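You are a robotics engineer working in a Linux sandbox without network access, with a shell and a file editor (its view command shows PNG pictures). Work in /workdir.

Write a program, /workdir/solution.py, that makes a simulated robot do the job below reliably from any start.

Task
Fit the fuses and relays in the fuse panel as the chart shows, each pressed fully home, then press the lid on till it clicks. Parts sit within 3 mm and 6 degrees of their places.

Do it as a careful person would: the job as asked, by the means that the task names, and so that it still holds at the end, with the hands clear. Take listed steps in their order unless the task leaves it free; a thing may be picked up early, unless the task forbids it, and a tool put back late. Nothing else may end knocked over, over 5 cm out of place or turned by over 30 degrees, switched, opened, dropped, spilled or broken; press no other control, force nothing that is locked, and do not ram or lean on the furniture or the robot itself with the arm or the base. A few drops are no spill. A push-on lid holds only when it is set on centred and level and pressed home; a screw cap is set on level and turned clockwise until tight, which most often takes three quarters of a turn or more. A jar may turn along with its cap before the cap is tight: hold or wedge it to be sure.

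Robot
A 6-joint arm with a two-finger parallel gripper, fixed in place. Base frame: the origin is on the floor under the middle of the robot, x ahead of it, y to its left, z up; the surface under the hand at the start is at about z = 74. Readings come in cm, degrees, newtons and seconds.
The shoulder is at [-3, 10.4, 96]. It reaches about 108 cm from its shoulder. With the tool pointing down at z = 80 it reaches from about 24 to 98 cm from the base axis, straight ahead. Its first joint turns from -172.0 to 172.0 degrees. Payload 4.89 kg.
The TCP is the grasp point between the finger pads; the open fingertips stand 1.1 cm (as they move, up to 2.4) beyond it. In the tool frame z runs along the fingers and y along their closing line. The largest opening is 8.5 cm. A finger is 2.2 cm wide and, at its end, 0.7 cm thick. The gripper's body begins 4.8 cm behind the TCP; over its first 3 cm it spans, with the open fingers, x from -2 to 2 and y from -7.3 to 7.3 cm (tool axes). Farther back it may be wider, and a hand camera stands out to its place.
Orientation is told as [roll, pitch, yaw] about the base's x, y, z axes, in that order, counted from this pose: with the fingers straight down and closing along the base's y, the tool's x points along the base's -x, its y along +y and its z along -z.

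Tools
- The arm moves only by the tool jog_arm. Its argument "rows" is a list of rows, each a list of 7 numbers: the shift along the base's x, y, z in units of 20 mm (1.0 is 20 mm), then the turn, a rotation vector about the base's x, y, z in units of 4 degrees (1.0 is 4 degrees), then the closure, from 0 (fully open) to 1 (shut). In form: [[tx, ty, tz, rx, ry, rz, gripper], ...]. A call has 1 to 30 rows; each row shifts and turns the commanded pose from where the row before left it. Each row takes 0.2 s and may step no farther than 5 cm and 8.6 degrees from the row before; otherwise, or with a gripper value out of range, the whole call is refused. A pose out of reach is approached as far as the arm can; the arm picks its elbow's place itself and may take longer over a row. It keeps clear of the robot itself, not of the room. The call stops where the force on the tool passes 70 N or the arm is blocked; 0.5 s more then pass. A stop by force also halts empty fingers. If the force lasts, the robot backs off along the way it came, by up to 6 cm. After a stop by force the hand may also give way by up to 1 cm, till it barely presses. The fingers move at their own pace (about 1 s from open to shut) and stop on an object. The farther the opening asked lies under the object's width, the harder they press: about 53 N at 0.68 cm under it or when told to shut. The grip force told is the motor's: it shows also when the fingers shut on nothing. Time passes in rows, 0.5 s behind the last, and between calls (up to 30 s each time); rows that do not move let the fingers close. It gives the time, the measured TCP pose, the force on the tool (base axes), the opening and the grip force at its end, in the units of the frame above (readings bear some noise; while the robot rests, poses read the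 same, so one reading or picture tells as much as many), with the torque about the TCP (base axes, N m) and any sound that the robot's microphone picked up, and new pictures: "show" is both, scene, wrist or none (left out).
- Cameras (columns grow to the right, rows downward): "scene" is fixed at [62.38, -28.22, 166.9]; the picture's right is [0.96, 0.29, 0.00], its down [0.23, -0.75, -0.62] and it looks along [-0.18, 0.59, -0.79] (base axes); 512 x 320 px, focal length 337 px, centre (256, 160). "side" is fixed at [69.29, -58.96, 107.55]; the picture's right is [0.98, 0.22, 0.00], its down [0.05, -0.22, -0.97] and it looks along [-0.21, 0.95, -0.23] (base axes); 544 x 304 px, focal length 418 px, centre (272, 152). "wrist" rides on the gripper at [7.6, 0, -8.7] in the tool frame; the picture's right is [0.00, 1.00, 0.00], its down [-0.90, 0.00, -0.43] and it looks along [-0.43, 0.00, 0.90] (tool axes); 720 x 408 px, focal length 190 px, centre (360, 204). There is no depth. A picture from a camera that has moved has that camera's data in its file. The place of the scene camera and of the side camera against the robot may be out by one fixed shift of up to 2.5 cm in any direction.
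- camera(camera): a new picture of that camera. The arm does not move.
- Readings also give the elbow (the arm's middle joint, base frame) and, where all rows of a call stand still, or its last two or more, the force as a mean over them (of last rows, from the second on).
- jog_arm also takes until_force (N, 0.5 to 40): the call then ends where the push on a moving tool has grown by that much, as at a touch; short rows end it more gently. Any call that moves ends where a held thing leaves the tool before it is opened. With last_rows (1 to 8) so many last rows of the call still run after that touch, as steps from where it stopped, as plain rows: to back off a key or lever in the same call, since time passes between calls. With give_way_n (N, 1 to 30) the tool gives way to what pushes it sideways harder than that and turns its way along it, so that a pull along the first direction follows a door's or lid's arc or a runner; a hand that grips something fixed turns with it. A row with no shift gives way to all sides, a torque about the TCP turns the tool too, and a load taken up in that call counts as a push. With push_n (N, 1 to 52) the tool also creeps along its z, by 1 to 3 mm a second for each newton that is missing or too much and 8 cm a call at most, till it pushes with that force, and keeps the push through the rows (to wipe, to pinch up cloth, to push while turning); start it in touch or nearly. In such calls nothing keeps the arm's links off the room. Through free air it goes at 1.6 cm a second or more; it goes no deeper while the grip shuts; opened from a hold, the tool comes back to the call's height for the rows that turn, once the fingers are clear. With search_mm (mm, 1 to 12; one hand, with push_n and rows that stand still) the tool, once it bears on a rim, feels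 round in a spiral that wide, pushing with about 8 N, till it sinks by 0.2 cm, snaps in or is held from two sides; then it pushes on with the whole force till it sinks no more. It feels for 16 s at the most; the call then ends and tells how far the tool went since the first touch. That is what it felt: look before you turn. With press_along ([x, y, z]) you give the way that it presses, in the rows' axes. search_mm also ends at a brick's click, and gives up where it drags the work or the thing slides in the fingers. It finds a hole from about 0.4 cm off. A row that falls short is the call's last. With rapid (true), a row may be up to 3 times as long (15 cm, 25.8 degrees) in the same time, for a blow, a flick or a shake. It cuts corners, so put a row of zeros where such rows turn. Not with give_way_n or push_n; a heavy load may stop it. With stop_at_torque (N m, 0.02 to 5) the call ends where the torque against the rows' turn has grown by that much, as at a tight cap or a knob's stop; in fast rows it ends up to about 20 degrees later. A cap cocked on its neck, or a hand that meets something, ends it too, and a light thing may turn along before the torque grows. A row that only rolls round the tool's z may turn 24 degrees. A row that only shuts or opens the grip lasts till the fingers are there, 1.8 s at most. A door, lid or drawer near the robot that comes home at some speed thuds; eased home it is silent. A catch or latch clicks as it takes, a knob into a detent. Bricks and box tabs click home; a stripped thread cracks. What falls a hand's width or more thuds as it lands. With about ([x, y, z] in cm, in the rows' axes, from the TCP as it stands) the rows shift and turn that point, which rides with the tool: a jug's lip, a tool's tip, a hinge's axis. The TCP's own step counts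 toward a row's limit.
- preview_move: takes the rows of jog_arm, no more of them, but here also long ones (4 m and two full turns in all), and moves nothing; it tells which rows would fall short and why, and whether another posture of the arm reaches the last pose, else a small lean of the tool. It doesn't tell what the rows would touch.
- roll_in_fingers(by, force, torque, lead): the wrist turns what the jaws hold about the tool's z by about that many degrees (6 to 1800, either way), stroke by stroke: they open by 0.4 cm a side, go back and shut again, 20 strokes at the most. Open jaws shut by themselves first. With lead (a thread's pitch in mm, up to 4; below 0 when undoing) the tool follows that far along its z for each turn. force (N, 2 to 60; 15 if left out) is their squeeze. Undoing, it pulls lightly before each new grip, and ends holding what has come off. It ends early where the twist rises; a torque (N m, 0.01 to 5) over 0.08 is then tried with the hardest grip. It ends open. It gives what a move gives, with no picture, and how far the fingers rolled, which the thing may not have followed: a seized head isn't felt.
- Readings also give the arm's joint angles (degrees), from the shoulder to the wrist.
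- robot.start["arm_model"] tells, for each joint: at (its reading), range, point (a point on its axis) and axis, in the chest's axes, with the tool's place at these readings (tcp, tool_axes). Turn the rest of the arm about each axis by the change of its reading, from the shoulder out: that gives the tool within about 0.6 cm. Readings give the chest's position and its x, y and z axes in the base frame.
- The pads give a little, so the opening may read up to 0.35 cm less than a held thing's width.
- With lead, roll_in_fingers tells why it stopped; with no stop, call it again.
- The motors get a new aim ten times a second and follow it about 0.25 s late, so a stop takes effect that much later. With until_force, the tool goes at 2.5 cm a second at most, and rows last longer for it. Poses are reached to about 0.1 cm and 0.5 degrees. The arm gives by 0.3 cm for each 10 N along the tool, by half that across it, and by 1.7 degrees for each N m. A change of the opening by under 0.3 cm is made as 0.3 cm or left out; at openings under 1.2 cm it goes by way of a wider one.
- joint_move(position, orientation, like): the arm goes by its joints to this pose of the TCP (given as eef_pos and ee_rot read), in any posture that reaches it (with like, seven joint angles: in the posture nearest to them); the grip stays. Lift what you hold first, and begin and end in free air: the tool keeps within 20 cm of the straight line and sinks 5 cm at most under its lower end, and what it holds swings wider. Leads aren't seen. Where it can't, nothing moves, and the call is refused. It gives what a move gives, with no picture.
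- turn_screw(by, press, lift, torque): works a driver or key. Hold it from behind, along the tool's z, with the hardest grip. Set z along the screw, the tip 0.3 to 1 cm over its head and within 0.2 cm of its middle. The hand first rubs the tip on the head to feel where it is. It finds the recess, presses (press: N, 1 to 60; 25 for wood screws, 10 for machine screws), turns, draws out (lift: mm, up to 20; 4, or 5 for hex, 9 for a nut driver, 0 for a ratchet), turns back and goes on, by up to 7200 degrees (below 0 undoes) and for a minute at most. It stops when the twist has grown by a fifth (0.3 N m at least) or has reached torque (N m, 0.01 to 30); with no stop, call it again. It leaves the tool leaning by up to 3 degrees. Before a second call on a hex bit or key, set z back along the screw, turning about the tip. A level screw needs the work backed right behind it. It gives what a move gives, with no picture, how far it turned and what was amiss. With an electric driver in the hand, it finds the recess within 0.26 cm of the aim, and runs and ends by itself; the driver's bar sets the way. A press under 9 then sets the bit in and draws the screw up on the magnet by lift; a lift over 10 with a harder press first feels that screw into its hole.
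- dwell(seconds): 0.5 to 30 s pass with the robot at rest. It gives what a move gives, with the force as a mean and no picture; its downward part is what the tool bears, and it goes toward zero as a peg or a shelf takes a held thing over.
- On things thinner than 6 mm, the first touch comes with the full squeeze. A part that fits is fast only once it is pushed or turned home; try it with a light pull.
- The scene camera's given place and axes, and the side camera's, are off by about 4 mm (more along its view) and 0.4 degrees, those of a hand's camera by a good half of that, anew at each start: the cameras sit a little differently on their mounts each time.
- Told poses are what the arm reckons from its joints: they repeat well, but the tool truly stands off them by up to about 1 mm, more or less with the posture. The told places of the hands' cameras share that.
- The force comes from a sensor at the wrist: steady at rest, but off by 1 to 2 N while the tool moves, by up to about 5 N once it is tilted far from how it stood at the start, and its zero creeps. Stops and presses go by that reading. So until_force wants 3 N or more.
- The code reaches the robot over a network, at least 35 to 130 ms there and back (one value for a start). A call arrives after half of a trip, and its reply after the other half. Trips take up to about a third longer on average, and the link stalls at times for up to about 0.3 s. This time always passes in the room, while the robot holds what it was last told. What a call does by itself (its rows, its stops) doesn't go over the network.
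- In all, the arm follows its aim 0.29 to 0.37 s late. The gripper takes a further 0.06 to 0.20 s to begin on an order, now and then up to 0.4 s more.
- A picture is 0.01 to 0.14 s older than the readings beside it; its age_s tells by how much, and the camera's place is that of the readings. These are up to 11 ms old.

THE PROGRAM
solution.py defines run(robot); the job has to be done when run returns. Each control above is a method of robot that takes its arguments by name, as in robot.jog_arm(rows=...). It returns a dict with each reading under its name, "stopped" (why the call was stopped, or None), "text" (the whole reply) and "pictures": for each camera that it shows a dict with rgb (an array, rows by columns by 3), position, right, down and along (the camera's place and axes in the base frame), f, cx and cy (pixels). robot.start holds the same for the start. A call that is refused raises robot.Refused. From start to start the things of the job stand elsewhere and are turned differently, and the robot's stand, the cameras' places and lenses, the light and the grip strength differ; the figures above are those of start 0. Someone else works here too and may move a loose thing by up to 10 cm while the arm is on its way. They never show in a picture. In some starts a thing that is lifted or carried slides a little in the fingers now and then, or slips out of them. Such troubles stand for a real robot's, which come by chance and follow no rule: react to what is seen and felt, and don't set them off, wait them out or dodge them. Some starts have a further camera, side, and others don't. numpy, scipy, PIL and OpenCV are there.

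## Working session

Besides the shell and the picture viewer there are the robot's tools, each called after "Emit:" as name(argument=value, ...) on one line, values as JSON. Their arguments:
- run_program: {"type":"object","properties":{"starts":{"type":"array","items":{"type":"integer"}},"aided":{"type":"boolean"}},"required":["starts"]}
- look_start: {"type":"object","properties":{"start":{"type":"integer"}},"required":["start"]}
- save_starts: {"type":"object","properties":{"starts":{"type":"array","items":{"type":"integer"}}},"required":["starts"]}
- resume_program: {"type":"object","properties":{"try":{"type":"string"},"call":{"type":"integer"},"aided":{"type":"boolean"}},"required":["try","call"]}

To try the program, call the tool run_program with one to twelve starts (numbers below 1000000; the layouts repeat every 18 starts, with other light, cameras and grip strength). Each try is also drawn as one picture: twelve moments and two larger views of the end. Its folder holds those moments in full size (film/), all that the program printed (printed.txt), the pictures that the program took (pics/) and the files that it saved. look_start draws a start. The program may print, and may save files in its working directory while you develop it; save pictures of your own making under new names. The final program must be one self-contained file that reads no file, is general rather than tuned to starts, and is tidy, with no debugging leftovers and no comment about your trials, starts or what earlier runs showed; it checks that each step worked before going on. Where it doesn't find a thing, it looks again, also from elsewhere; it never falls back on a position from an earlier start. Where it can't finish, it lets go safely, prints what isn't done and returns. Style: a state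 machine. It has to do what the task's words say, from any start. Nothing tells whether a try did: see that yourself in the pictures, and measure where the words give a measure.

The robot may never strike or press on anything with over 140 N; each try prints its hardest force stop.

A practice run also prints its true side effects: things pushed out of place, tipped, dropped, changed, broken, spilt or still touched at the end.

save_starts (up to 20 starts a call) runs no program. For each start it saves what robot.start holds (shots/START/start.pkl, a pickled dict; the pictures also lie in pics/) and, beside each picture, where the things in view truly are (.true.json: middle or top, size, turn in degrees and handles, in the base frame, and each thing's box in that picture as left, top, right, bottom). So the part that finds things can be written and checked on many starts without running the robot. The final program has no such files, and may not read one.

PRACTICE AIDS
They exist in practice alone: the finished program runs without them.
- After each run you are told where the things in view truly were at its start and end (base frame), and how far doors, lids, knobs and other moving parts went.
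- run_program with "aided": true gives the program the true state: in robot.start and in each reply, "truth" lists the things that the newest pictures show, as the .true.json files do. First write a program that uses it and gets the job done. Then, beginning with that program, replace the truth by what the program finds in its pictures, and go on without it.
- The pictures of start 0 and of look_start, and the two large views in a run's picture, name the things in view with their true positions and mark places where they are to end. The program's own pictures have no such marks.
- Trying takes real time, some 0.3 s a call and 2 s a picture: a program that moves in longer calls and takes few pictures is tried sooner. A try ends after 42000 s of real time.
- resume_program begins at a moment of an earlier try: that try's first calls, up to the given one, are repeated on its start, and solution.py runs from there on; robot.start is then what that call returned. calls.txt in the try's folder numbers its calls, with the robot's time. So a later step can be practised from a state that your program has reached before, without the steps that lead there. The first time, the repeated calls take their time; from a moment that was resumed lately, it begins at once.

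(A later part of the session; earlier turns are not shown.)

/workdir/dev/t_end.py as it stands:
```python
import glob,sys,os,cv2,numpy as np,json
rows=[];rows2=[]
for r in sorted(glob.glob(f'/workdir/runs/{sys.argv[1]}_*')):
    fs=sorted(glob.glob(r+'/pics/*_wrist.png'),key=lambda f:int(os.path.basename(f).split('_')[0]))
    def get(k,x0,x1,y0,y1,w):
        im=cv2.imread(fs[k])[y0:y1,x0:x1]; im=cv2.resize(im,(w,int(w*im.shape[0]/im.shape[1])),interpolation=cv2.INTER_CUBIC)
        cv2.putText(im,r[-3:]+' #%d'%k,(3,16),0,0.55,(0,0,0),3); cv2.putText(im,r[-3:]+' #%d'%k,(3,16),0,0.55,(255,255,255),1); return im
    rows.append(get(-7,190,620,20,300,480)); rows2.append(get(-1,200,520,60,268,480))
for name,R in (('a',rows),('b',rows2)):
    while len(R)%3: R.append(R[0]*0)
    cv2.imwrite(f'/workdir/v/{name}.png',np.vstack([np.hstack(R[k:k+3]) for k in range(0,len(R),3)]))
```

View /workdir/v/a.png

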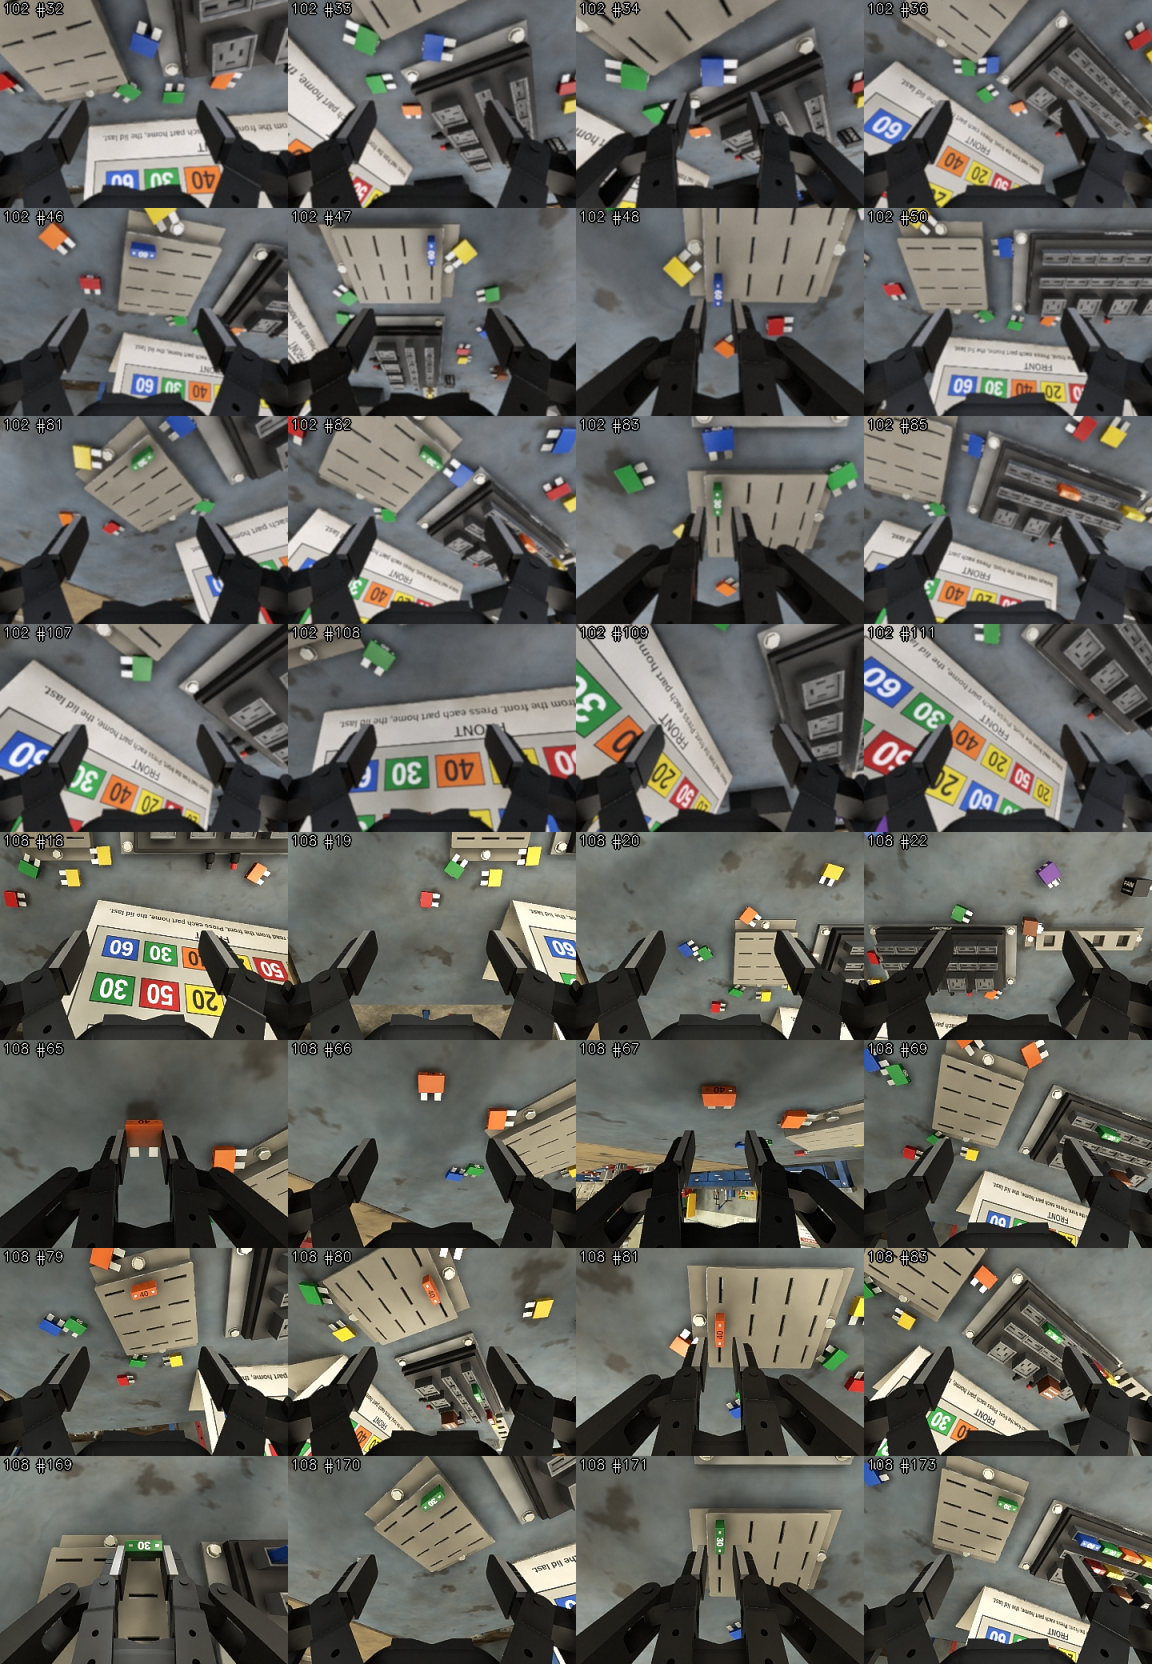

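View /workdir/v/b.png

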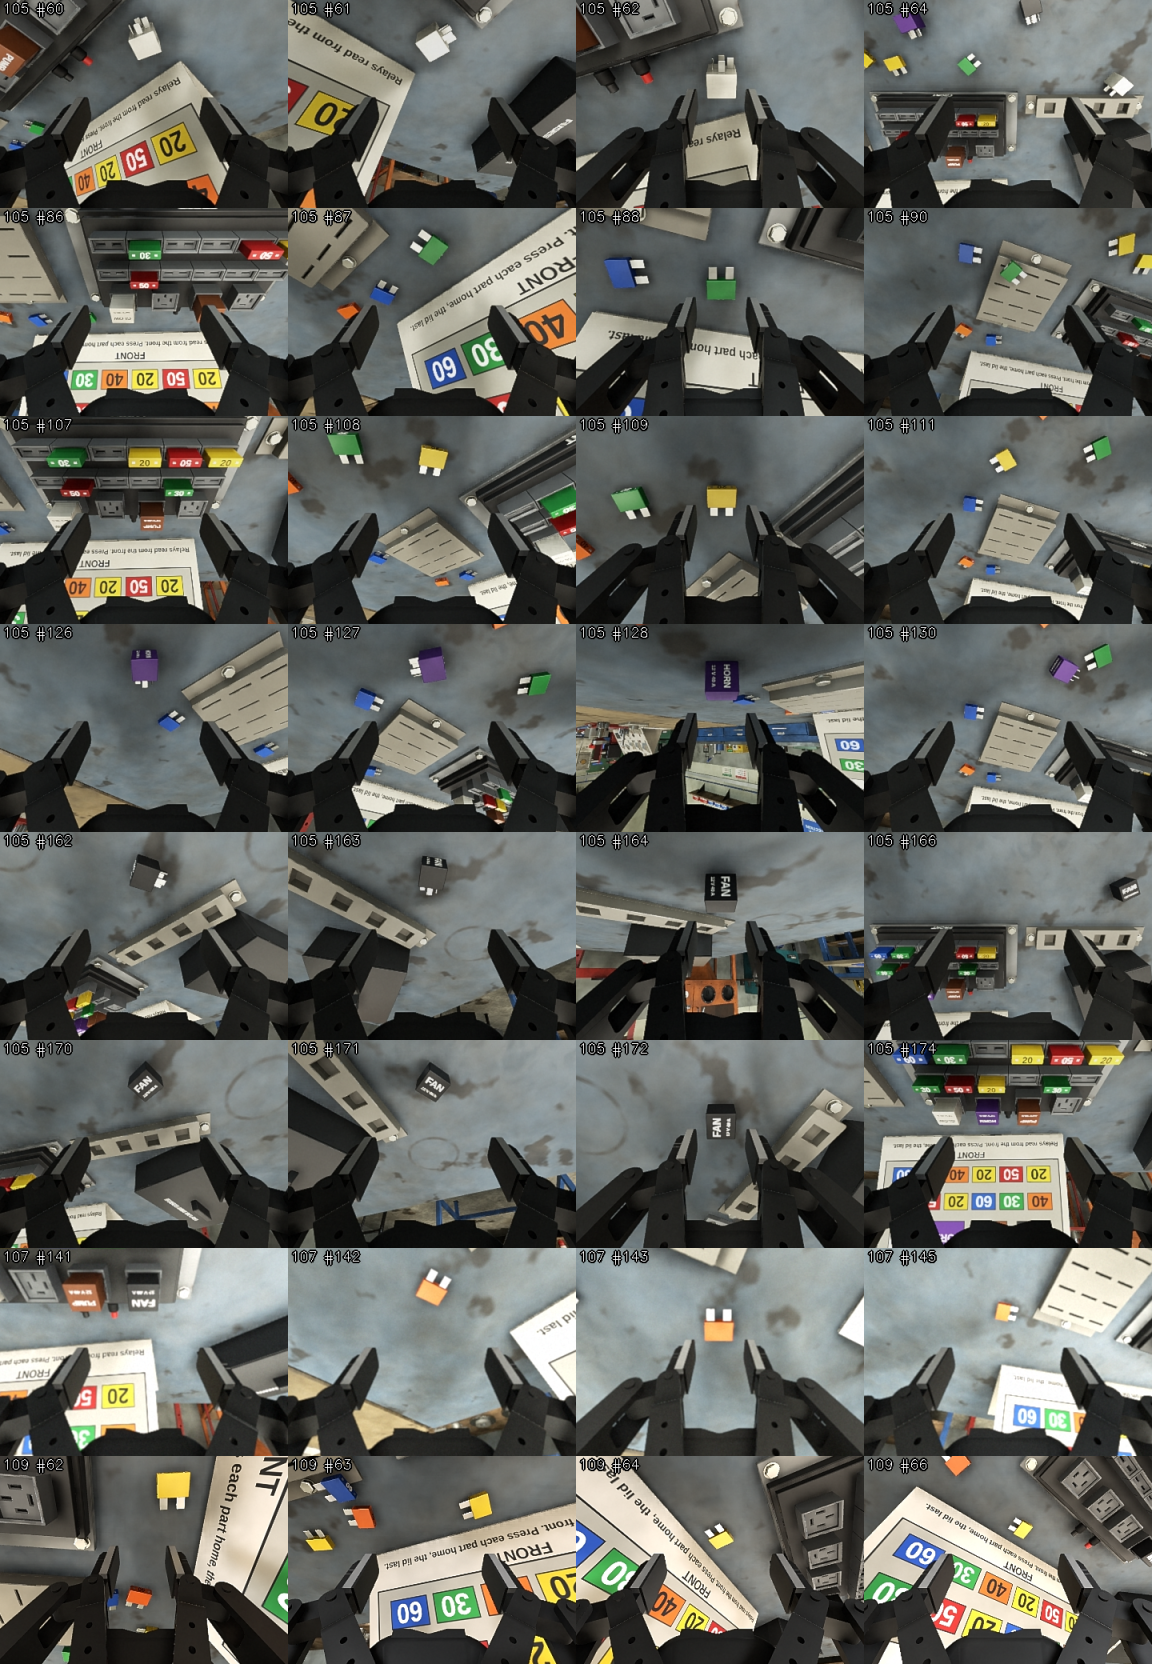

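Emit:
run_program(starts=[110,111,112,113,114,115,116,117,118,119], aided=false)

```text
start 110: the program ran to its end; ended at 2186 s after 822 calls; force stops 0; side effects: none; picture: runs/024_start110/film.png
truly, at the start (base frame, cm): black relay middle [60.1, 59.9, 75.4], turned 33.0 degrees; brown relay middle [27.4, 46.9, 75.4], turned -61.0 degrees; purple relay middle [46.0, 30.0, 75.4], turned 176.0 degrees; white relay middle [43.6, 51.9, 76.1], turned -9.0 degrees; orange fuse middle [77.0, 40.1, 74.4], turned 120.0 degrees; green fuse middle [71.9, 46.5, 74.4], turned 126.0 degrees; blue fuse middle [91.7, 28.7, 74.4], turned 75.0 degrees; yellow fuse middle [64.0, 16.0, 74.4], turned 106.0 degrees; red fuse middle [62.3, 53.1, 74.4], turned 53.0 degrees; green fuse middle [60.2, 10.9, 74.4], turned -145.0 degrees; yellow fuse middle [45.3, 22.2, 74.4], turned 118.0 degrees; red fuse middle [55.7, 26.0, 74.4], turned 55.0 degrees; yellow fuse middle [75.5, 8.2, 74.4], turned 125.0 degrees; orange fuse middle [88.5, 16.5, 74.4], turned 158.0 degrees; green fuse middle [84.8, 32.7, 74.4], turned -136.0 degrees; blue fuse middle [73.6, 14.9, 74.7], turned -15.0 degrees
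truly, at the end (base frame, cm): black relay middle [53.4, 51.4, 79.1], turned -45.0 degrees; brown relay middle [57.2, 47.6, 79.1], turned -45.0 degrees; purple relay middle [61.0, 43.8, 79.1], turned -45.0 degrees; white relay middle [64.8, 40.0, 79.1], turned -45.0 degrees; orange fuse middle [54.6, 38.6, 78.9], turned -45.0 degrees; green fuse middle [57.1, 36.1, 78.9], turned 135.0 degrees; blue fuse middle [54.6, 43.7, 78.9], turned 135.0 degrees; yellow fuse middle [46.9, 46.3, 78.9], turned 135.0 degrees; green fuse middle [62.2, 36.0, 78.9], turned -45.0 degrees; yellow fuse middle [52.0, 41.2, 78.9], turned 135.0 degrees; red fuse middle [59.7, 38.6, 78.9], turned 135.0 degrees; yellow fuse middle [57.1, 41.2, 78.9], turned 135.0 degrees; orange fuse middle [49.5, 48.8, 78.9], turned 135.0 degrees; green fuse middle [52.1, 46.2, 78.9], turned 135.0 degrees; blue fuse middle [59.7, 33.5, 78.9], turned 135.0 degrees; fuse panel lid middle [56.6, 43.1, 79.9], turned -45.0 degrees
All fuses and relays are in their sockets and the lid is on.

start 111: the program ran to its end; ended at 2212 s after 843 calls; force stops 0; side effects: none; picture: runs/024_start111/film.png
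truly, at the start (base frame, cm): black relay middle [73.3, 45.8, 75.4], turned -53.0 degrees; brown relay middle [40.8, 44.3, 75.4], turned -31.0 degrees; purple relay middle [41.7, 28.1, 75.4], turned 87.0 degrees; white relay middle [47.1, 21.1, 75.4], turned 32.0 degrees; orange fuse middle [91.7, 21.5, 74.8], turned 104.0 degrees; green fuse middle [62.9, 16.2, 74.4], turned 63.0 degrees; blue fuse middle [85.2, -1.8, 74.4], turned 140.0 degrees; yellow fuse middle [76.3, 18.0, 74.4], turned 176.0 degrees; red fuse middle [101.3, 22.2, 74.4], turned -154.0 degrees; green fuse middle [81.1, 39.1, 74.4], turned 15.0 degrees; yellow fuse middle [95.7, 13.4, 74.4], turned 44.0 degrees; red fuse middle [71.8, 8.8, 74.4], turned 177.0 degrees; yellow fuse middle [50.4, 27.9, 74.4], turned -134.0 degrees; orange fuse middle [87.7, 32.4, 74.4], turned -112.0 degrees; green fuse middle [59.4, 20.3, 74.4], turned 50.0 degrees; blue fuse middle [76.1, 11.6, 74.9], turned -48.0 degrees
truly, at the end (base frame, cm): black relay middle [64.0, 40.8, 79.1], turned -45.0 degrees; brown relay middle [67.8, 37.0, 79.1], turned -45.0 degrees; purple relay middle [71.6, 33.2, 79.1], turned -45.0 degrees; white relay middle [75.5, 29.3, 79.1], turned -45.0 degrees; orange fuse middle [60.1, 38.2, 78.9], turned -45.0 degrees; green fuse middle [72.9, 25.4, 78.9], turned -45.0 degrees; blue fuse middle [65.2, 33.1, 78.9], turned -45.0 degrees; yellow fuse middle [57.6, 35.6, 78.9], turned -45.0 degrees; red fuse middle [70.3, 28.0, 78.9], turned -45.0 degrees; green fuse middle [67.8, 25.4, 78.9], turned -45.0 degrees; yellow fuse middle [67.8, 30.5, 78.9], turned -45.0 degrees; red fuse middle [60.1, 33.1, 78.9], turned -45.0 degrees; yellow fuse middle [62.7, 30.5, 78.9], turned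 -45.0 degrees; orange fuse middle [65.2, 28.0, 78.9], turned -45.0 degrees; green fuse middle [62.7, 35.6, 78.9], turned -45.0 degrees; blue fuse middle [70.3, 22.9, 78.9], turned -45.0 degrees
All fuses and relays are in their sockets and the lid is on.

start 112: the program ran to its end; ended at 1943 s after 791 calls; force stops 0; side effects: none; picture: runs/024_start112/film.png
truly, at the start (base frame, cm): black relay middle [42.1, 34.1, 75.4], turned -140.0 degrees; brown relay middle [36.3, 30.0, 75.4], turned -53.0 degrees; purple relay middle [26.4, 41.7, 75.4], turned -129.0 degrees; white relay middle [19.8, 57.0, 75.4], turned 41.0 degrees; orange fuse middle [64.1, 15.9, 74.9], turned -87.0 degrees; green fuse middle [44.6, 25.0, 74.4], turned -54.0 degrees; blue fuse middle [60.3, 4.6, 74.4], turned -153.0 degrees; yellow fuse middle [61.4, 47.9, 74.4], turned 50.0 degrees; red fuse middle [52.8, 25.1, 74.4], turned 53.0 degrees; green fuse middle [47.0, 30.8, 74.4], turned -82.0 degrees; yellow fuse middle [80.1, 26.1, 74.7], turned 3.0 degrees; red fuse middle [68.6, 41.5, 74.4], turned -63.0 degrees; yellow fuse middle [91.1, 30.4, 74.4], turned 80.0 degrees; orange fuse middle [49.2, 9.1, 74.4], turned 24.0 degrees; green fuse middle [72.1, 36.0, 74.4], turned -30.0 degrees; blue fuse middle [83.7, 11.3, 74.4], turned 116.0 degrees
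truly, at the end (base frame, cm): black relay middle [49.9, 47.9, 79.1], turned -45.0 degrees; brown relay middle [53.7, 44.1, 79.1], turned -45.0 degrees; purple relay middle [57.5, 40.2, 79.1], turned -45.0 degrees; white relay middle [61.3, 36.4, 79.1], turned -45.0 degrees; orange fuse middle [51.1, 35.1, 78.9], turned 135.0 degrees; green fuse middle [58.7, 32.5, 78.9], turned 135.0 degrees; blue fuse middle [56.2, 30.0, 78.9], turned 135.0 degrees; red fuse middle [45.9, 40.2, 78.9], turned -45.0 degrees; green fuse middle [48.5, 42.7, 78.9], turned 135.0 degrees; yellow fuse middle [48.5, 37.6, 78.9], turned 135.0 degrees; red fuse middle [56.2, 35.1, 78.9], turned 135.0 degrees; yellow fuse middle [53.6, 37.6, 78.9], turned -45.0 degrees; orange fuse middle [46.0, 45.2, 78.9], turned -45.0 degrees; green fuse middle [53.6, 32.5, 78.9], turned 135.0 degrees; blue fuse middle [51.0, 40.2, 78.9], turned -45.0 degrees; fuse panel lid middle [53.0, 39.6, 79.9], turned -45.0 degrees
All fuses and relays are in their sockets and the lid is on.

start 113: the program ran to its end; ended at 2125 s after 864 calls; force stops 0; side effects: none; picture: runs/024_start113/film.png
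truly, at the start (base frame, cm): black relay middle [45.8, 19.5, 75.4], turned 8.0 degrees; brown relay middle [27.0, 27.6, 75.4], turned -63.0 degrees; purple relay middle [50.6, 42.8, 75.4], turned 62.0 degrees; white relay middle [35.1, 29.3, 75.4], turned 44.0 degrees; orange fuse middle [77.3, 25.1, 74.4], turned -99.0 degrees; green fuse middle [82.8, 19.4, 74.4], turned -136.0 degrees; blue fuse middle [87.5, 14.6, 74.4], turned 71.0 degrees; yellow fuse middle [68.7, -2.1, 74.4], turned -35.0 degrees; red fuse middle [61.8, 5.3, 74.4], turned -176.0 degrees; green fuse middle [51.6, 17.4, 74.4], turned -33.0 degrees; yellow fuse middle [74.6, 31.1, 74.4], turned -72.0 degrees; red fuse middle [69.3, 13.0, 75.1], turned -143.0 degrees; yellow fuse middle [75.2, -9.8, 74.4], turned 80.0 degrees; orange fuse middle [63.6, 39.5, 74.4], turned -132.0 degrees; green fuse middle [92.7, 12.7, 74.4], turned 143.0 degrees; blue fuse middle [68.9, 36.5, 74.4], turned 177.0 degrees
truly, at the end (base frame, cm): black relay middle [56.9, 33.7, 79.1], turned -45.0 degrees; brown relay middle [60.7, 29.9, 79.1], turned -45.0 degrees; purple relay middle [64.6, 26.1, 79.2], turned -44.0 degrees; white relay middle [68.4, 22.3, 79.1], turned -45.0 degrees; orange fuse middle [58.2, 20.9, 78.9], turned 135.0 degrees; green fuse middle [55.6, 28.5, 78.9], turned 135.0 degrees; blue fuse middle [58.1, 26.0, 78.9], turned 135.0 degrees; yellow fuse middle [55.6, 23.5, 78.9], turned -45.0 degrees; red fuse middle [63.2, 20.9, 78.9], turned 135.0 degrees; green fuse middle [60.7, 18.4, 78.9], turned 135.0 degrees; yellow fuse middle [50.5, 28.5, 78.9], turned -45.0 degrees; red fuse middle [53.1, 26.0, 78.9], turned -45.0 degrees; yellow fuse middle [60.7, 23.5, 78.9], turned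 135.0 degrees; orange fuse middle [53.1, 31.1, 78.9], turned 135.0 degrees; green fuse middle [65.7, 18.4, 78.9], turned -45.0 degrees; blue fuse middle [63.2, 15.8, 78.9], turned 135.0 degrees
All fuses and relays are in their sockets and the lid is on.

start 114: the program ran to its end; ended at 2401 s after 925 calls; force stops 0; side effects: none; picture: runs/024_start114/film.png
truly, at the start (base frame, cm): black relay middle [46.1, 33.1, 75.4], turned -177.0 degrees; brown relay middle [50.1, 21.2, 75.4], turned 58.0 degrees; purple relay middle [25.5, 41.6, 75.4], turned 138.0 degrees; white relay middle [33.7, 34.1, 75.4], turned 45.0 degrees; orange fuse middle [65.9, 12.0, 74.4], turned -61.0 degrees; green fuse middle [92.6, 12.5, 74.8], turned 137.0 degrees; blue fuse middle [102.2, 6.7, 74.4], turned 164.0 degrees; yellow fuse middle [70.6, 40.4, 74.4], turned -93.0 degrees; red fuse middle [85.3, 24.2, 74.4], turned 158.0 degrees; green fuse middle [93.9, -0.6, 74.4], turned 119.0 degrees; yellow fuse middle [59.6, 16.6, 74.4], turned 38.0 degrees; red fuse middle [75.5, 5.8, 74.8], turned 45.0 degrees; yellow fuse middle [71.2, 0.3, 74.4], turned 85.0 degrees; orange fuse middle [80.9, 28.5, 74.4], turned 57.0 degrees; green fuse middle [85.9, 19.8, 74.4], turned -133.0 degrees; blue fuse middle [89.0, -4.1, 74.4], turned 120.0 degrees
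truly, at the end (base frame, cm): black relay middle [64.0, 33.7, 79.1], turned -45.0 degrees; brown relay middle [67.8, 29.9, 79.1], turned -45.0 degrees; purple relay middle [71.6, 26.1, 79.1], turned -45.0 degrees; white relay middle [75.4, 22.3, 79.1], turned -45.0 degrees; orange fuse middle [65.2, 20.9, 78.9], turned -45.0 degrees; green fuse middle [62.7, 28.6, 78.9], turned -45.0 degrees; blue fuse middle [65.2, 26.0, 78.9], turned -45.0 degrees; yellow fuse middle [62.7, 23.5, 78.9], turned -45.0 degrees; red fuse middle [60.1, 26.0, 78.9], turned -45.0 degrees; green fuse middle [72.9, 18.4, 78.9], turned -45.0 degrees; yellow fuse middle [57.6, 28.6, 78.9], turned -45.0 degrees; red fuse middle [70.3, 20.9, 78.9], turned -45.0 degrees; yellow fuse middle [67.8, 23.5, 78.9], turned -45.0 degrees; orange fuse middle [60.1, 31.1, 78.9], turned -45.0 degrees; green fuse middle [67.8, 18.4, 78.9], turned -45.0 degrees; blue fuse middle [70.3, 15.8, 78.9], turned -45.0 degrees
All fuses and relays are in their sockets and the lid is on.

start 115: the program ran to its end; ended at 1979 s after 793 calls; force stops 0; side effects: none; picture: runs/024_start115/film.png
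truly, at the start (base frame, cm): black relay middle [21.8, 36.9, 75.4], turned -86.0 degrees; brown relay middle [48.6, 51.7, 75.4], turned 128.0 degrees; purple relay middle [38.0, 31.7, 75.4], turned 96.0 degrees; white relay middle [57.7, 50.6, 75.4], turned -68.0 degrees; orange fuse middle [51.1, 17.5, 74.4], turned 150.0 degrees; green fuse middle [69.3, 41.0, 74.4], turned -75.0 degrees; blue fuse middle [84.2, 26.1, 74.4], turned -115.0 degrees; yellow fuse middle [48.3, 29.3, 74.4], turned 156.0 degrees; red fuse middle [73.8, 36.6, 74.4], turned 44.0 degrees; green fuse middle [88.7, 21.0, 74.4], turned -118.0 degrees; yellow fuse middle [54.4, 23.0, 74.4], turned -34.0 degrees; red fuse middle [88.9, 9.1, 74.4], turned -56.0 degrees; yellow fuse middle [62.2, 12.1, 74.4], turned -162.0 degrees; orange fuse middle [65.6, 5.6, 74.4], turned 170.0 degrees; green fuse middle [71.2, 34.9, 74.4], turned -56.0 degrees; blue fuse middle [98.4, 15.2, 74.4], turned -90.0 degrees
truly, at the end (base frame, cm): black relay middle [56.9, 40.8, 79.1], turned -45.0 degrees; brown relay middle [60.7, 37.0, 79.1], turned -45.0 degrees; purple relay middle [64.6, 33.2, 79.1], turned -45.0 degrees; white relay middle [68.4, 29.3, 79.1], turned -45.0 degrees; orange fuse middle [58.1, 28.0, 78.9], turned 135.0 degrees; blue fuse middle [63.2, 22.9, 78.9], turned -45.0 degrees; yellow fuse middle [50.5, 35.6, 78.9], turned 135.0 degrees; green fuse middle [65.8, 25.4, 78.9], turned 135.0 degrees; yellow fuse middle [55.6, 30.6, 78.9], turned -45.0 degrees; red fuse middle [63.2, 28.0, 78.9], turned 135.0 degrees; yellow fuse middle [60.7, 30.5, 78.9], turned 135.0 degrees; orange fuse middle [53.1, 38.2, 78.9], turned 135.0 degrees; blue fuse middle [58.1, 33.1, 78.9], turned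 -45.0 degrees; fuse panel lid middle [60.1, 32.5, 79.9], turned -45.0 degrees; chart middle [88.2, 42.1, 87.3], turned -45.0 degrees
All fuses and relays are in their sockets and the lid is on.

start 116: the program ran to its end; ended at 2095 s after 812 calls; force stops 0; side effects: none; picture: runs/024_start116/film.png
truly, at the start (base frame, cm): black relay middle [81.5, 39.5, 75.4], turned -80.0 degrees; brown relay middle [59.9, 26.5, 75.4], turned -35.0 degrees; purple relay middle [54.0, 42.2, 75.4], turned 54.0 degrees; white relay middle [44.1, 39.7, 75.4], turned 51.0 degrees; orange fuse middle [88.7, 5.5, 74.4], turned 17.0 degrees; green fuse middle [108.1, 24.6, 74.4], turned -178.0 degrees; blue fuse middle [80.2, 12.2, 74.5], turned -109.0 degrees; yellow fuse middle [94.1, 29.0, 74.4], turned -80.0 degrees; red fuse middle [89.2, 36.8, 74.4], turned 148.0 degrees; green fuse middle [62.4, 20.7, 74.4], turned 40.0 degrees; yellow fuse middle [97.7, 23.3, 74.5], turned 81.0 degrees; red fuse middle [84.1, 26.1, 74.4], turned 130.0 degrees; yellow fuse middle [97.9, 9.6, 74.4], turned -96.0 degrees; orange fuse middle [75.6, 3.6, 74.4], turned 52.0 degrees; green fuse middle [71.0, 19.6, 74.4], turned 167.0 degrees; blue fuse middle [72.4, 5.3, 74.4], turned 178.0 degrees
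truly, at the end (base frame, cm): black relay middle [67.5, 44.4, 79.1], turned -45.0 degrees; brown relay middle [71.3, 40.5, 79.1], turned -45.0 degrees; purple relay middle [75.2, 36.7, 79.1], turned -45.0 degrees; white relay middle [79.0, 32.9, 79.1], turned -45.0 degrees; orange fuse middle [63.7, 41.7, 78.9], turned -45.0 degrees; green fuse middle [76.3, 29.0, 78.9], turned -45.0 degrees; blue fuse middle [73.8, 26.4, 78.9], turned -45.0 degrees; yellow fuse middle [61.1, 39.2, 78.9], turned -45.0 degrees; red fuse middle [73.8, 31.6, 78.9], turned -45.0 degrees; green fuse middle [66.2, 39.2, 78.9], turned -45.0 degrees; yellow fuse middle [66.2, 34.1, 78.9], turned -45.0 degrees; yellow fuse middle [71.3, 34.1, 78.9], turned -45.0 degrees; orange fuse middle [68.7, 31.5, 78.9], turned -45.0 degrees; green fuse middle [71.3, 29.0, 78.9], turned -45.0 degrees; blue fuse middle [68.7, 36.7, 78.9], turned -45.0 degrees; fuse panel lid middle [70.7, 36.1, 79.9], turned -45.0 degrees
All fuses and relays are in their sockets and the lid is on.

start 117: the program ran to its end; ended at 2227 s after 879 calls; force stops 0; side effects: none; picture: runs/024_start117/film.png
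truly, at the start (base frame, cm): black relay middle [35.4, 20.6, 75.4], turned -156.0 degrees; brown relay middle [24.9, 69.1, 75.4], turned 68.0 degrees; purple relay middle [29.0, 34.6, 75.4], turned -113.0 degrees; white relay middle [23.3, 43.5, 75.4], turned 153.0 degrees; orange fuse middle [48.1, 7.9, 74.4], turned -20.0 degrees; green fuse middle [76.1, -1.8, 74.4], turned -70.0 degrees; blue fuse middle [67.7, 34.7, 74.4], turned 0.0 degrees; yellow fuse middle [55.6, 3.4, 74.4], turned -33.0 degrees; red fuse middle [42.0, 23.4, 74.4], turned 106.0 degrees; green fuse middle [75.7, 27.1, 74.4], turned -122.0 degrees; yellow fuse middle [45.6, 14.2, 74.4], turned -177.0 degrees; red fuse middle [66.1, 21.5, 74.4], turned -147.0 degrees; yellow fuse middle [80.3, 12.1, 74.4], turned 130.0 degrees; orange fuse middle [58.6, 45.2, 74.4], turned 56.0 degrees; green fuse middle [37.9, 29.9, 74.4], turned 103.0 degrees; blue fuse middle [82.7, 22.9, 74.4], turned -53.0 degrees
truly, at the end (base frame, cm): black relay middle [49.9, 40.8, 79.1], turned -45.0 degrees; purple relay middle [57.5, 33.2, 79.1], turned -45.0 degrees; white relay middle [61.3, 29.4, 79.1], turned -45.0 degrees; orange fuse middle [46.0, 38.2, 78.9], turned 135.0 degrees; green fuse middle [58.7, 25.4, 78.9], turned -45.0 degrees; blue fuse middle [56.2, 22.9, 78.9], turned 135.0 degrees; yellow fuse middle [48.5, 30.5, 78.9], turned -45.0 degrees; red fuse middle [56.2, 28.0, 78.9], turned 135.0 degrees; green fuse middle [48.5, 35.6, 78.9], turned -45.0 degrees; yellow fuse middle [43.4, 35.6, 78.9], turned 135.0 degrees; yellow fuse middle [53.6, 30.5, 78.9], turned 135.0 degrees; orange fuse middle [51.1, 28.0, 78.9], turned -45.0 degrees; green fuse middle [53.6, 25.4, 78.9], turned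 -45.0 degrees; blue fuse middle [51.1, 33.1, 78.9], turned 135.0 degrees; fuse panel lid middle [53.0, 32.5, 79.9], turned -45.0 degrees; chart middle [77.4, 50.2, 87.3], turned -41.0 degrees
All fuses and relays are in their sockets and the lid is on.

start 118: the program ran to its end; ended at 2207 s after 844 calls; force stops 0; side effects: none; picture: runs/024_start118/film.png
truly, at the start (base frame, cm): black relay middle [45.4, 28.1, 75.4], turned -44.0 degrees; brown relay middle [39.9, 39.6, 75.4], turned 136.0 degrees; purple relay middle [57.9, 48.2, 75.4], turned 175.0 degrees; white relay middle [32.7, 45.3, 75.4], turned -153.0 degrees; orange fuse middle [61.5, 2.7, 74.4], turned -169.0 degrees; green fuse middle [97.2, 4.4, 74.4], turned 133.0 degrees; blue fuse middle [61.9, 15.2, 74.4], turned 168.0 degrees; yellow fuse middle [104.3, 11.4, 74.4], turned -122.0 degrees; red fuse middle [69.9, -1.4, 74.4], turned -105.0 degrees; green fuse middle [78.5, 24.4, 75.2], turned 123.0 degrees; yellow fuse middle [75.1, 19.0, 74.8], turned -132.0 degrees; red fuse middle [55.1, 25.1, 74.4], turned 173.0 degrees; yellow fuse middle [102.9, 23.1, 74.4], turned 139.0 degrees; orange fuse middle [90.4, 2.6, 74.4], turned -157.0 degrees; green fuse middle [79.8, -1.0, 74.4], turned 110.0 degrees; blue fuse middle [88.2, 25.5, 74.6], turned -69.0 degrees
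truly, at the end (base frame, cm): black relay middle [64.0, 40.8, 79.1], turned -45.0 degrees; brown relay middle [67.8, 37.0, 79.1], turned -45.0 degrees; purple relay middle [71.6, 33.2, 79.1], turned -45.0 degrees; white relay middle [75.4, 29.4, 79.1], turned -45.0 degrees; orange fuse middle [65.2, 28.0, 78.9], turned -45.0 degrees; green fuse middle [72.8, 25.5, 78.9], turned -45.0 degrees; blue fuse middle [65.2, 33.1, 78.9], turned -45.0 degrees; yellow fuse middle [67.8, 30.5, 78.9], turned -45.0 degrees; red fuse middle [70.3, 28.0, 78.9], turned -45.0 degrees; green fuse middle [67.8, 25.5, 78.9], turned -45.0 degrees; yellow fuse middle [57.5, 35.7, 78.9], turned 135.0 degrees; red fuse middle [60.1, 33.1, 78.9], turned -45.0 degrees; yellow fuse middle [62.7, 30.6, 78.9], turned -45.0 degrees; orange fuse middle [60.1, 38.2, 78.9], turned -45.0 degrees; green fuse middle [62.7, 35.6, 78.9], turned -45.0 degrees; blue fuse middle [70.3, 22.9, 78.9], turned -45.0 degrees
All fuses and relays are in their sockets and the lid is on.

start 119: the program ran to its end; ended at 2550 s after 941 calls; force stops 0; side effects: none; picture: runs/024_start119/film.png
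truly, at the start (base frame, cm): black relay middle [61.1, 56.8, 75.4], turned 116.0 degrees; brown relay middle [32.7, 41.3, 75.4], turned 25.0 degrees; purple relay middle [32.3, 49.3, 75.4], turned -149.0 degrees; white relay middle [52.7, 39.5, 76.0], turned 109.0 degrees; orange fuse middle [71.6, -0.3, 74.4], turned 25.0 degrees; green fuse middle [52.1, 27.8, 74.4], turned -128.0 degrees; blue fuse middle [78.6, 36.5, 74.4], turned -102.0 degrees; yellow fuse middle [85.5, 26.3, 74.5], turned 19.0 degrees; red fuse middle [84.2, 33.2, 74.4], turned -78.0 degrees; green fuse middle [105.1, 17.3, 74.4], turned 62.0 degrees; yellow fuse middle [102.5, 6.3, 74.4], turned 127.0 degrees; red fuse middle [95.6, 15.9, 74.5], turned 40.0 degrees; yellow fuse middle [63.6, 17.8, 74.4], turned 163.0 degrees; orange fuse middle [72.2, 43.1, 74.4], turned 117.0 degrees; green fuse middle [92.1, 21.3, 74.7], turned -171.0 degrees; blue fuse middle [79.9, -1.8, 74.4], turned 154.0 degrees
truly, at the end (base frame, cm): black relay middle [64.0, 40.8, 79.1], turned -45.0 degrees; brown relay middle [67.8, 37.0, 79.1], turned -45.0 degrees; purple relay middle [71.6, 33.2, 79.1], turned -45.0 degrees; white relay middle [75.5, 29.3, 79.1], turned -45.0 degrees; orange fuse middle [60.1, 38.2, 78.9], turned -45.0 degrees; green fuse middle [67.8, 25.4, 78.9], turned 135.0 degrees; blue fuse middle [65.2, 33.1, 78.9], turned 135.0 degrees; yellow fuse middle [57.6, 35.6, 78.9], turned -45.0 degrees; red fuse middle [60.1, 33.1, 78.9], turned -45.0 degrees; green fuse middle [62.7, 35.6, 78.9], turned -45.0 degrees; yellow fuse middle [67.7, 30.6, 78.9], turned -45.0 degrees; red fuse middle [70.3, 28.0, 78.9], turned -45.0 degrees; yellow fuse middle [62.6, 30.6, 78.9], turned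 -45.0 degrees; orange fuse middle [65.2, 28.0, 78.9], turned -45.0 degrees; green fuse middle [72.8, 25.5, 78.9], turned 135.0 degrees; blue fuse middle [70.3, 22.9, 78.9], turned -45.0 degrees
All fuses and relays are in their sockets and the lid is on.
```

```bash
cd /workdir && cmp solution.py final_a.py && cmp solution.py runs/024_start110/solution.py && python3 dev/t_end.py 024 && python3 - <<'P'
import cv2,numpy as np
a,b=[cv2.resize(cv2.imread(f'/workdir/v/{n}.png'),None,fx=0.55,fy=0.55,interpolation=cv2.INTER_AREA) for n in 'ab']
cv2.imwrite('/workdir/v/c.png',np.hstack([a,b]))
P
cd dev; (for a in "110 1" "111" "112 0" "113" "114"; do set -- $a; s=$1; shift; OMP_NUM_THREADS=1 python3 t_verify.py 024_start$s $@; done > /tmp/v1.txt & for a in "115 1 4 7" "116 1" "117 1 13" "118" "119"; do set -- $a; s=$1; shift; OMP_NUM_THREADS=1 python3 t_verify.py 024_start$s $@; done > /tmp/v2.txt; wait); cat /tmp/v1.txt /tmp/v2.txt
```

```text
110 pics 194 check -11 lid [ 0.05 -0.12 -0.04] 0.7 deg sup 0.73 | parts max 0.38 cm (#0) 2.1 deg min sure 0.60 | high views [23, 24, 25, 115, 116, 117, 121, 122, 123]
    [(1, array([0.02, 0.63]))]
111 pics 193 check -8 lid [ 0.04 -0.11  0.01] 1.1 deg sup 0.82 | parts max 0.06 cm (#0) 1.1 deg min sure 0.62 | high views [129, 130, 131]
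112 pics 178 check -8 lid [ 0.03 -0.03 -0.07] 0.2 deg sup 0.77 | parts max 0.11 cm (#12) 2.2 deg min sure 0.60 | high views []
    [(0, array([0.05, 0.83]))]
113 pics 200 check -8 lid [ 0.03 -0.05 -0.04] 0.4 deg sup 0.74 | parts max 0.21 cm (#5) 2.6 deg min sure 0.56 | high views [55, 56, 57, 184, 185, 186]
114 pics 213 check -8 lid [ 0.02 -0.08 -0.04] 0.7 deg sup 0.69 | parts max 0.37 cm (#0) 2.4 deg min sure 0.56 | high views [21, 22, 23, 28, 29, 30]
115 pics 178 check -8 lid [ 0.04 -0.1   0.02] 0.8 deg sup 0.81 | parts max 0.10 cm (#5) 3.6 deg min sure 0.60 | high views []
    [(1, array([0.02, 0.82])), (4, array([0.05, 1.09])), (7, array([0.03, 0.65]))]
116 pics 181 check -8 lid [ 0.05 -0.06 -0.02] 0.8 deg sup 0.84 | parts max 0.06 cm (#12) 1.8 deg min sure 0.61 | high views []
    [(1, array([0.04, 1.28]))]
117 pics 205 check -8 lid [ 0.03 -0.09 -0.  ] 0.9 deg sup 0.82 | parts max 0.07 cm (#15) 1.2 deg min sure 0.62 | high views [39, 40, 41, 83, 84, 85, 102, 103, 104, 169, 170, 171]
    [(1, array([0.04, 0.74])), (13, array([0.03, 0.51]))]
118 pics 190 check -8 lid [ 0.02  0.01 -0.08] 0.2 deg sup 0.78 | parts max 0.08 cm (#6) 2.8 deg min sure 0.58 | high views [46, 47, 48]
119 pics 222 check -8 lid [ 0.03 -0.08 -0.06] 0.5 deg sup 0.74 | parts max 0.34 cm (#0) 2.1 deg min sure 0.59 | high views [40, 41, 42, 50, 51, 52, 82, 83, 84, 111, 112, 113, 120, 121, 122]
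```

View /workdir/v/c.png

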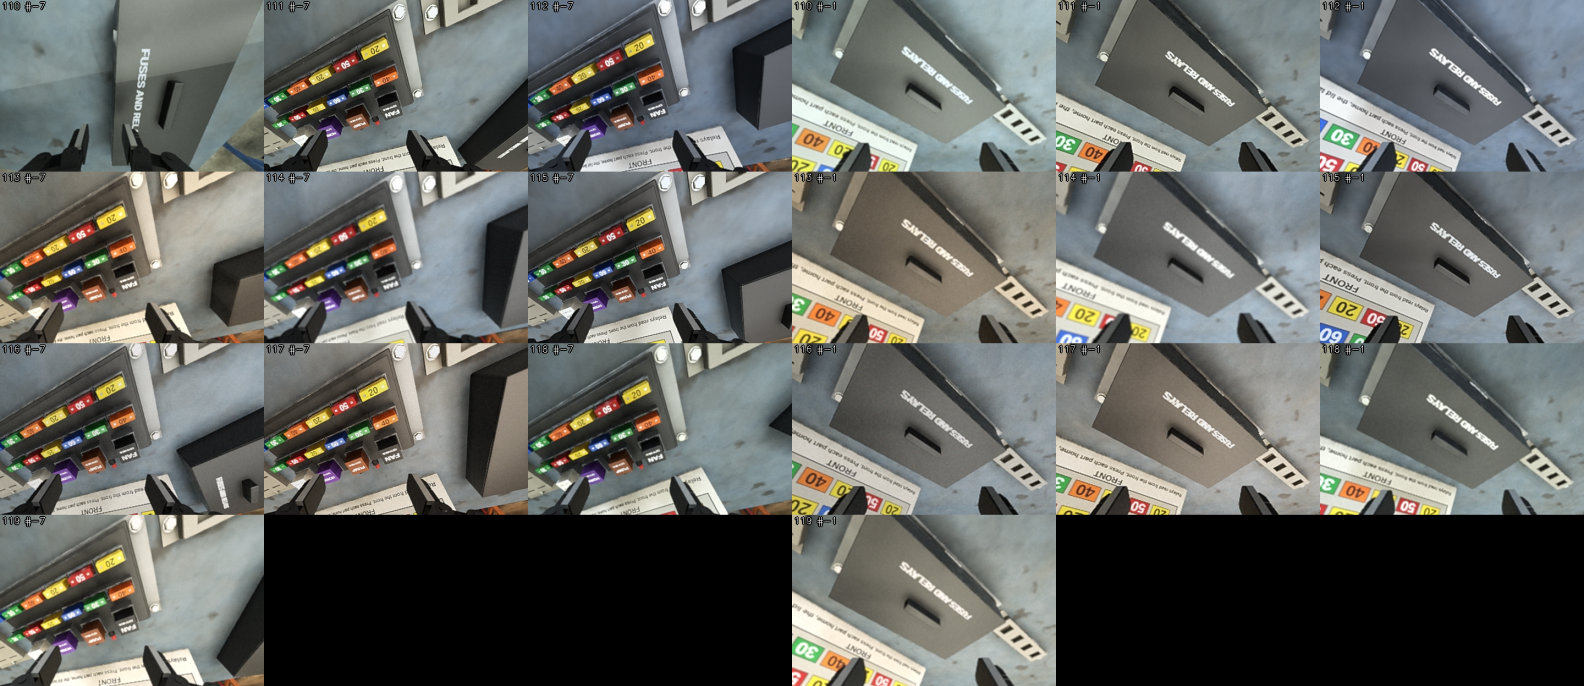

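```bash
cd /workdir && cmp solution.py final_a.py && echo same && wc -l solution.py && python3 -m py_compile solution.py && ls && ls -d */ | head -50 && sed -n 1,60p dev/t_seq.py
```

```text
same
2250 solution.py
__pycache__
build.sh
dev
final_a.py
pics
runs
shots
solution.py
src
src_020
start0
v
__pycache__/
dev/
pics/
runs/
shots/
src/
src_020/
start0/
v/
import glob,sys,os,cv2,numpy as np
rows=[]
for a in sys.argv[2:]:
    s,k=a.split(':'); k=int(k)
    fs=sorted(glob.glob(f'/workdir/runs/{sys.argv[1]}_start{s}/pics/*_wrist.png'),key=lambda f:int(os.path.basename(f).split('_')[0]))
    row=[]
    for j in (k-3,k-2,k-1,k+1):
        im=cv2.imread(fs[j])[110:370,180:540].copy()
        cv2.putText(im,f'{s} #{j}',(3,16),0,0.55,(0,0,0),3); cv2.putText(im,f'{s} #{j}',(3,16),0,0.55,(255,255,255),1); row.append(cv2.resize(im,None,fx=0.8,fy=0.8,interpolation=cv2.INTER_AREA))
    rows.append(np.hstack(row))
cv2.imwrite('/workdir/v/a.png',np.vstack(rows[:8]))
if rows[8:]: cv2.imwrite('/workdir/v/b.png',np.vstack(rows[8:]))
```

```bash
cd /workdir && python3 dev/t_seq.py 024 110:115 110:121 111:129 113:55 113:184 114:28 117:39 117:83 117:102 117:169 118:46 119:40 119:50 119:82 119:111 119:120; ls -la v/a.png v/b.png
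```

```text
-rw-r--r-- 1 agent agent 3105030 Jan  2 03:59 v/a.png
-rw-r--r-- 1 agent agent 3146091 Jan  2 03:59 v/b.png
```

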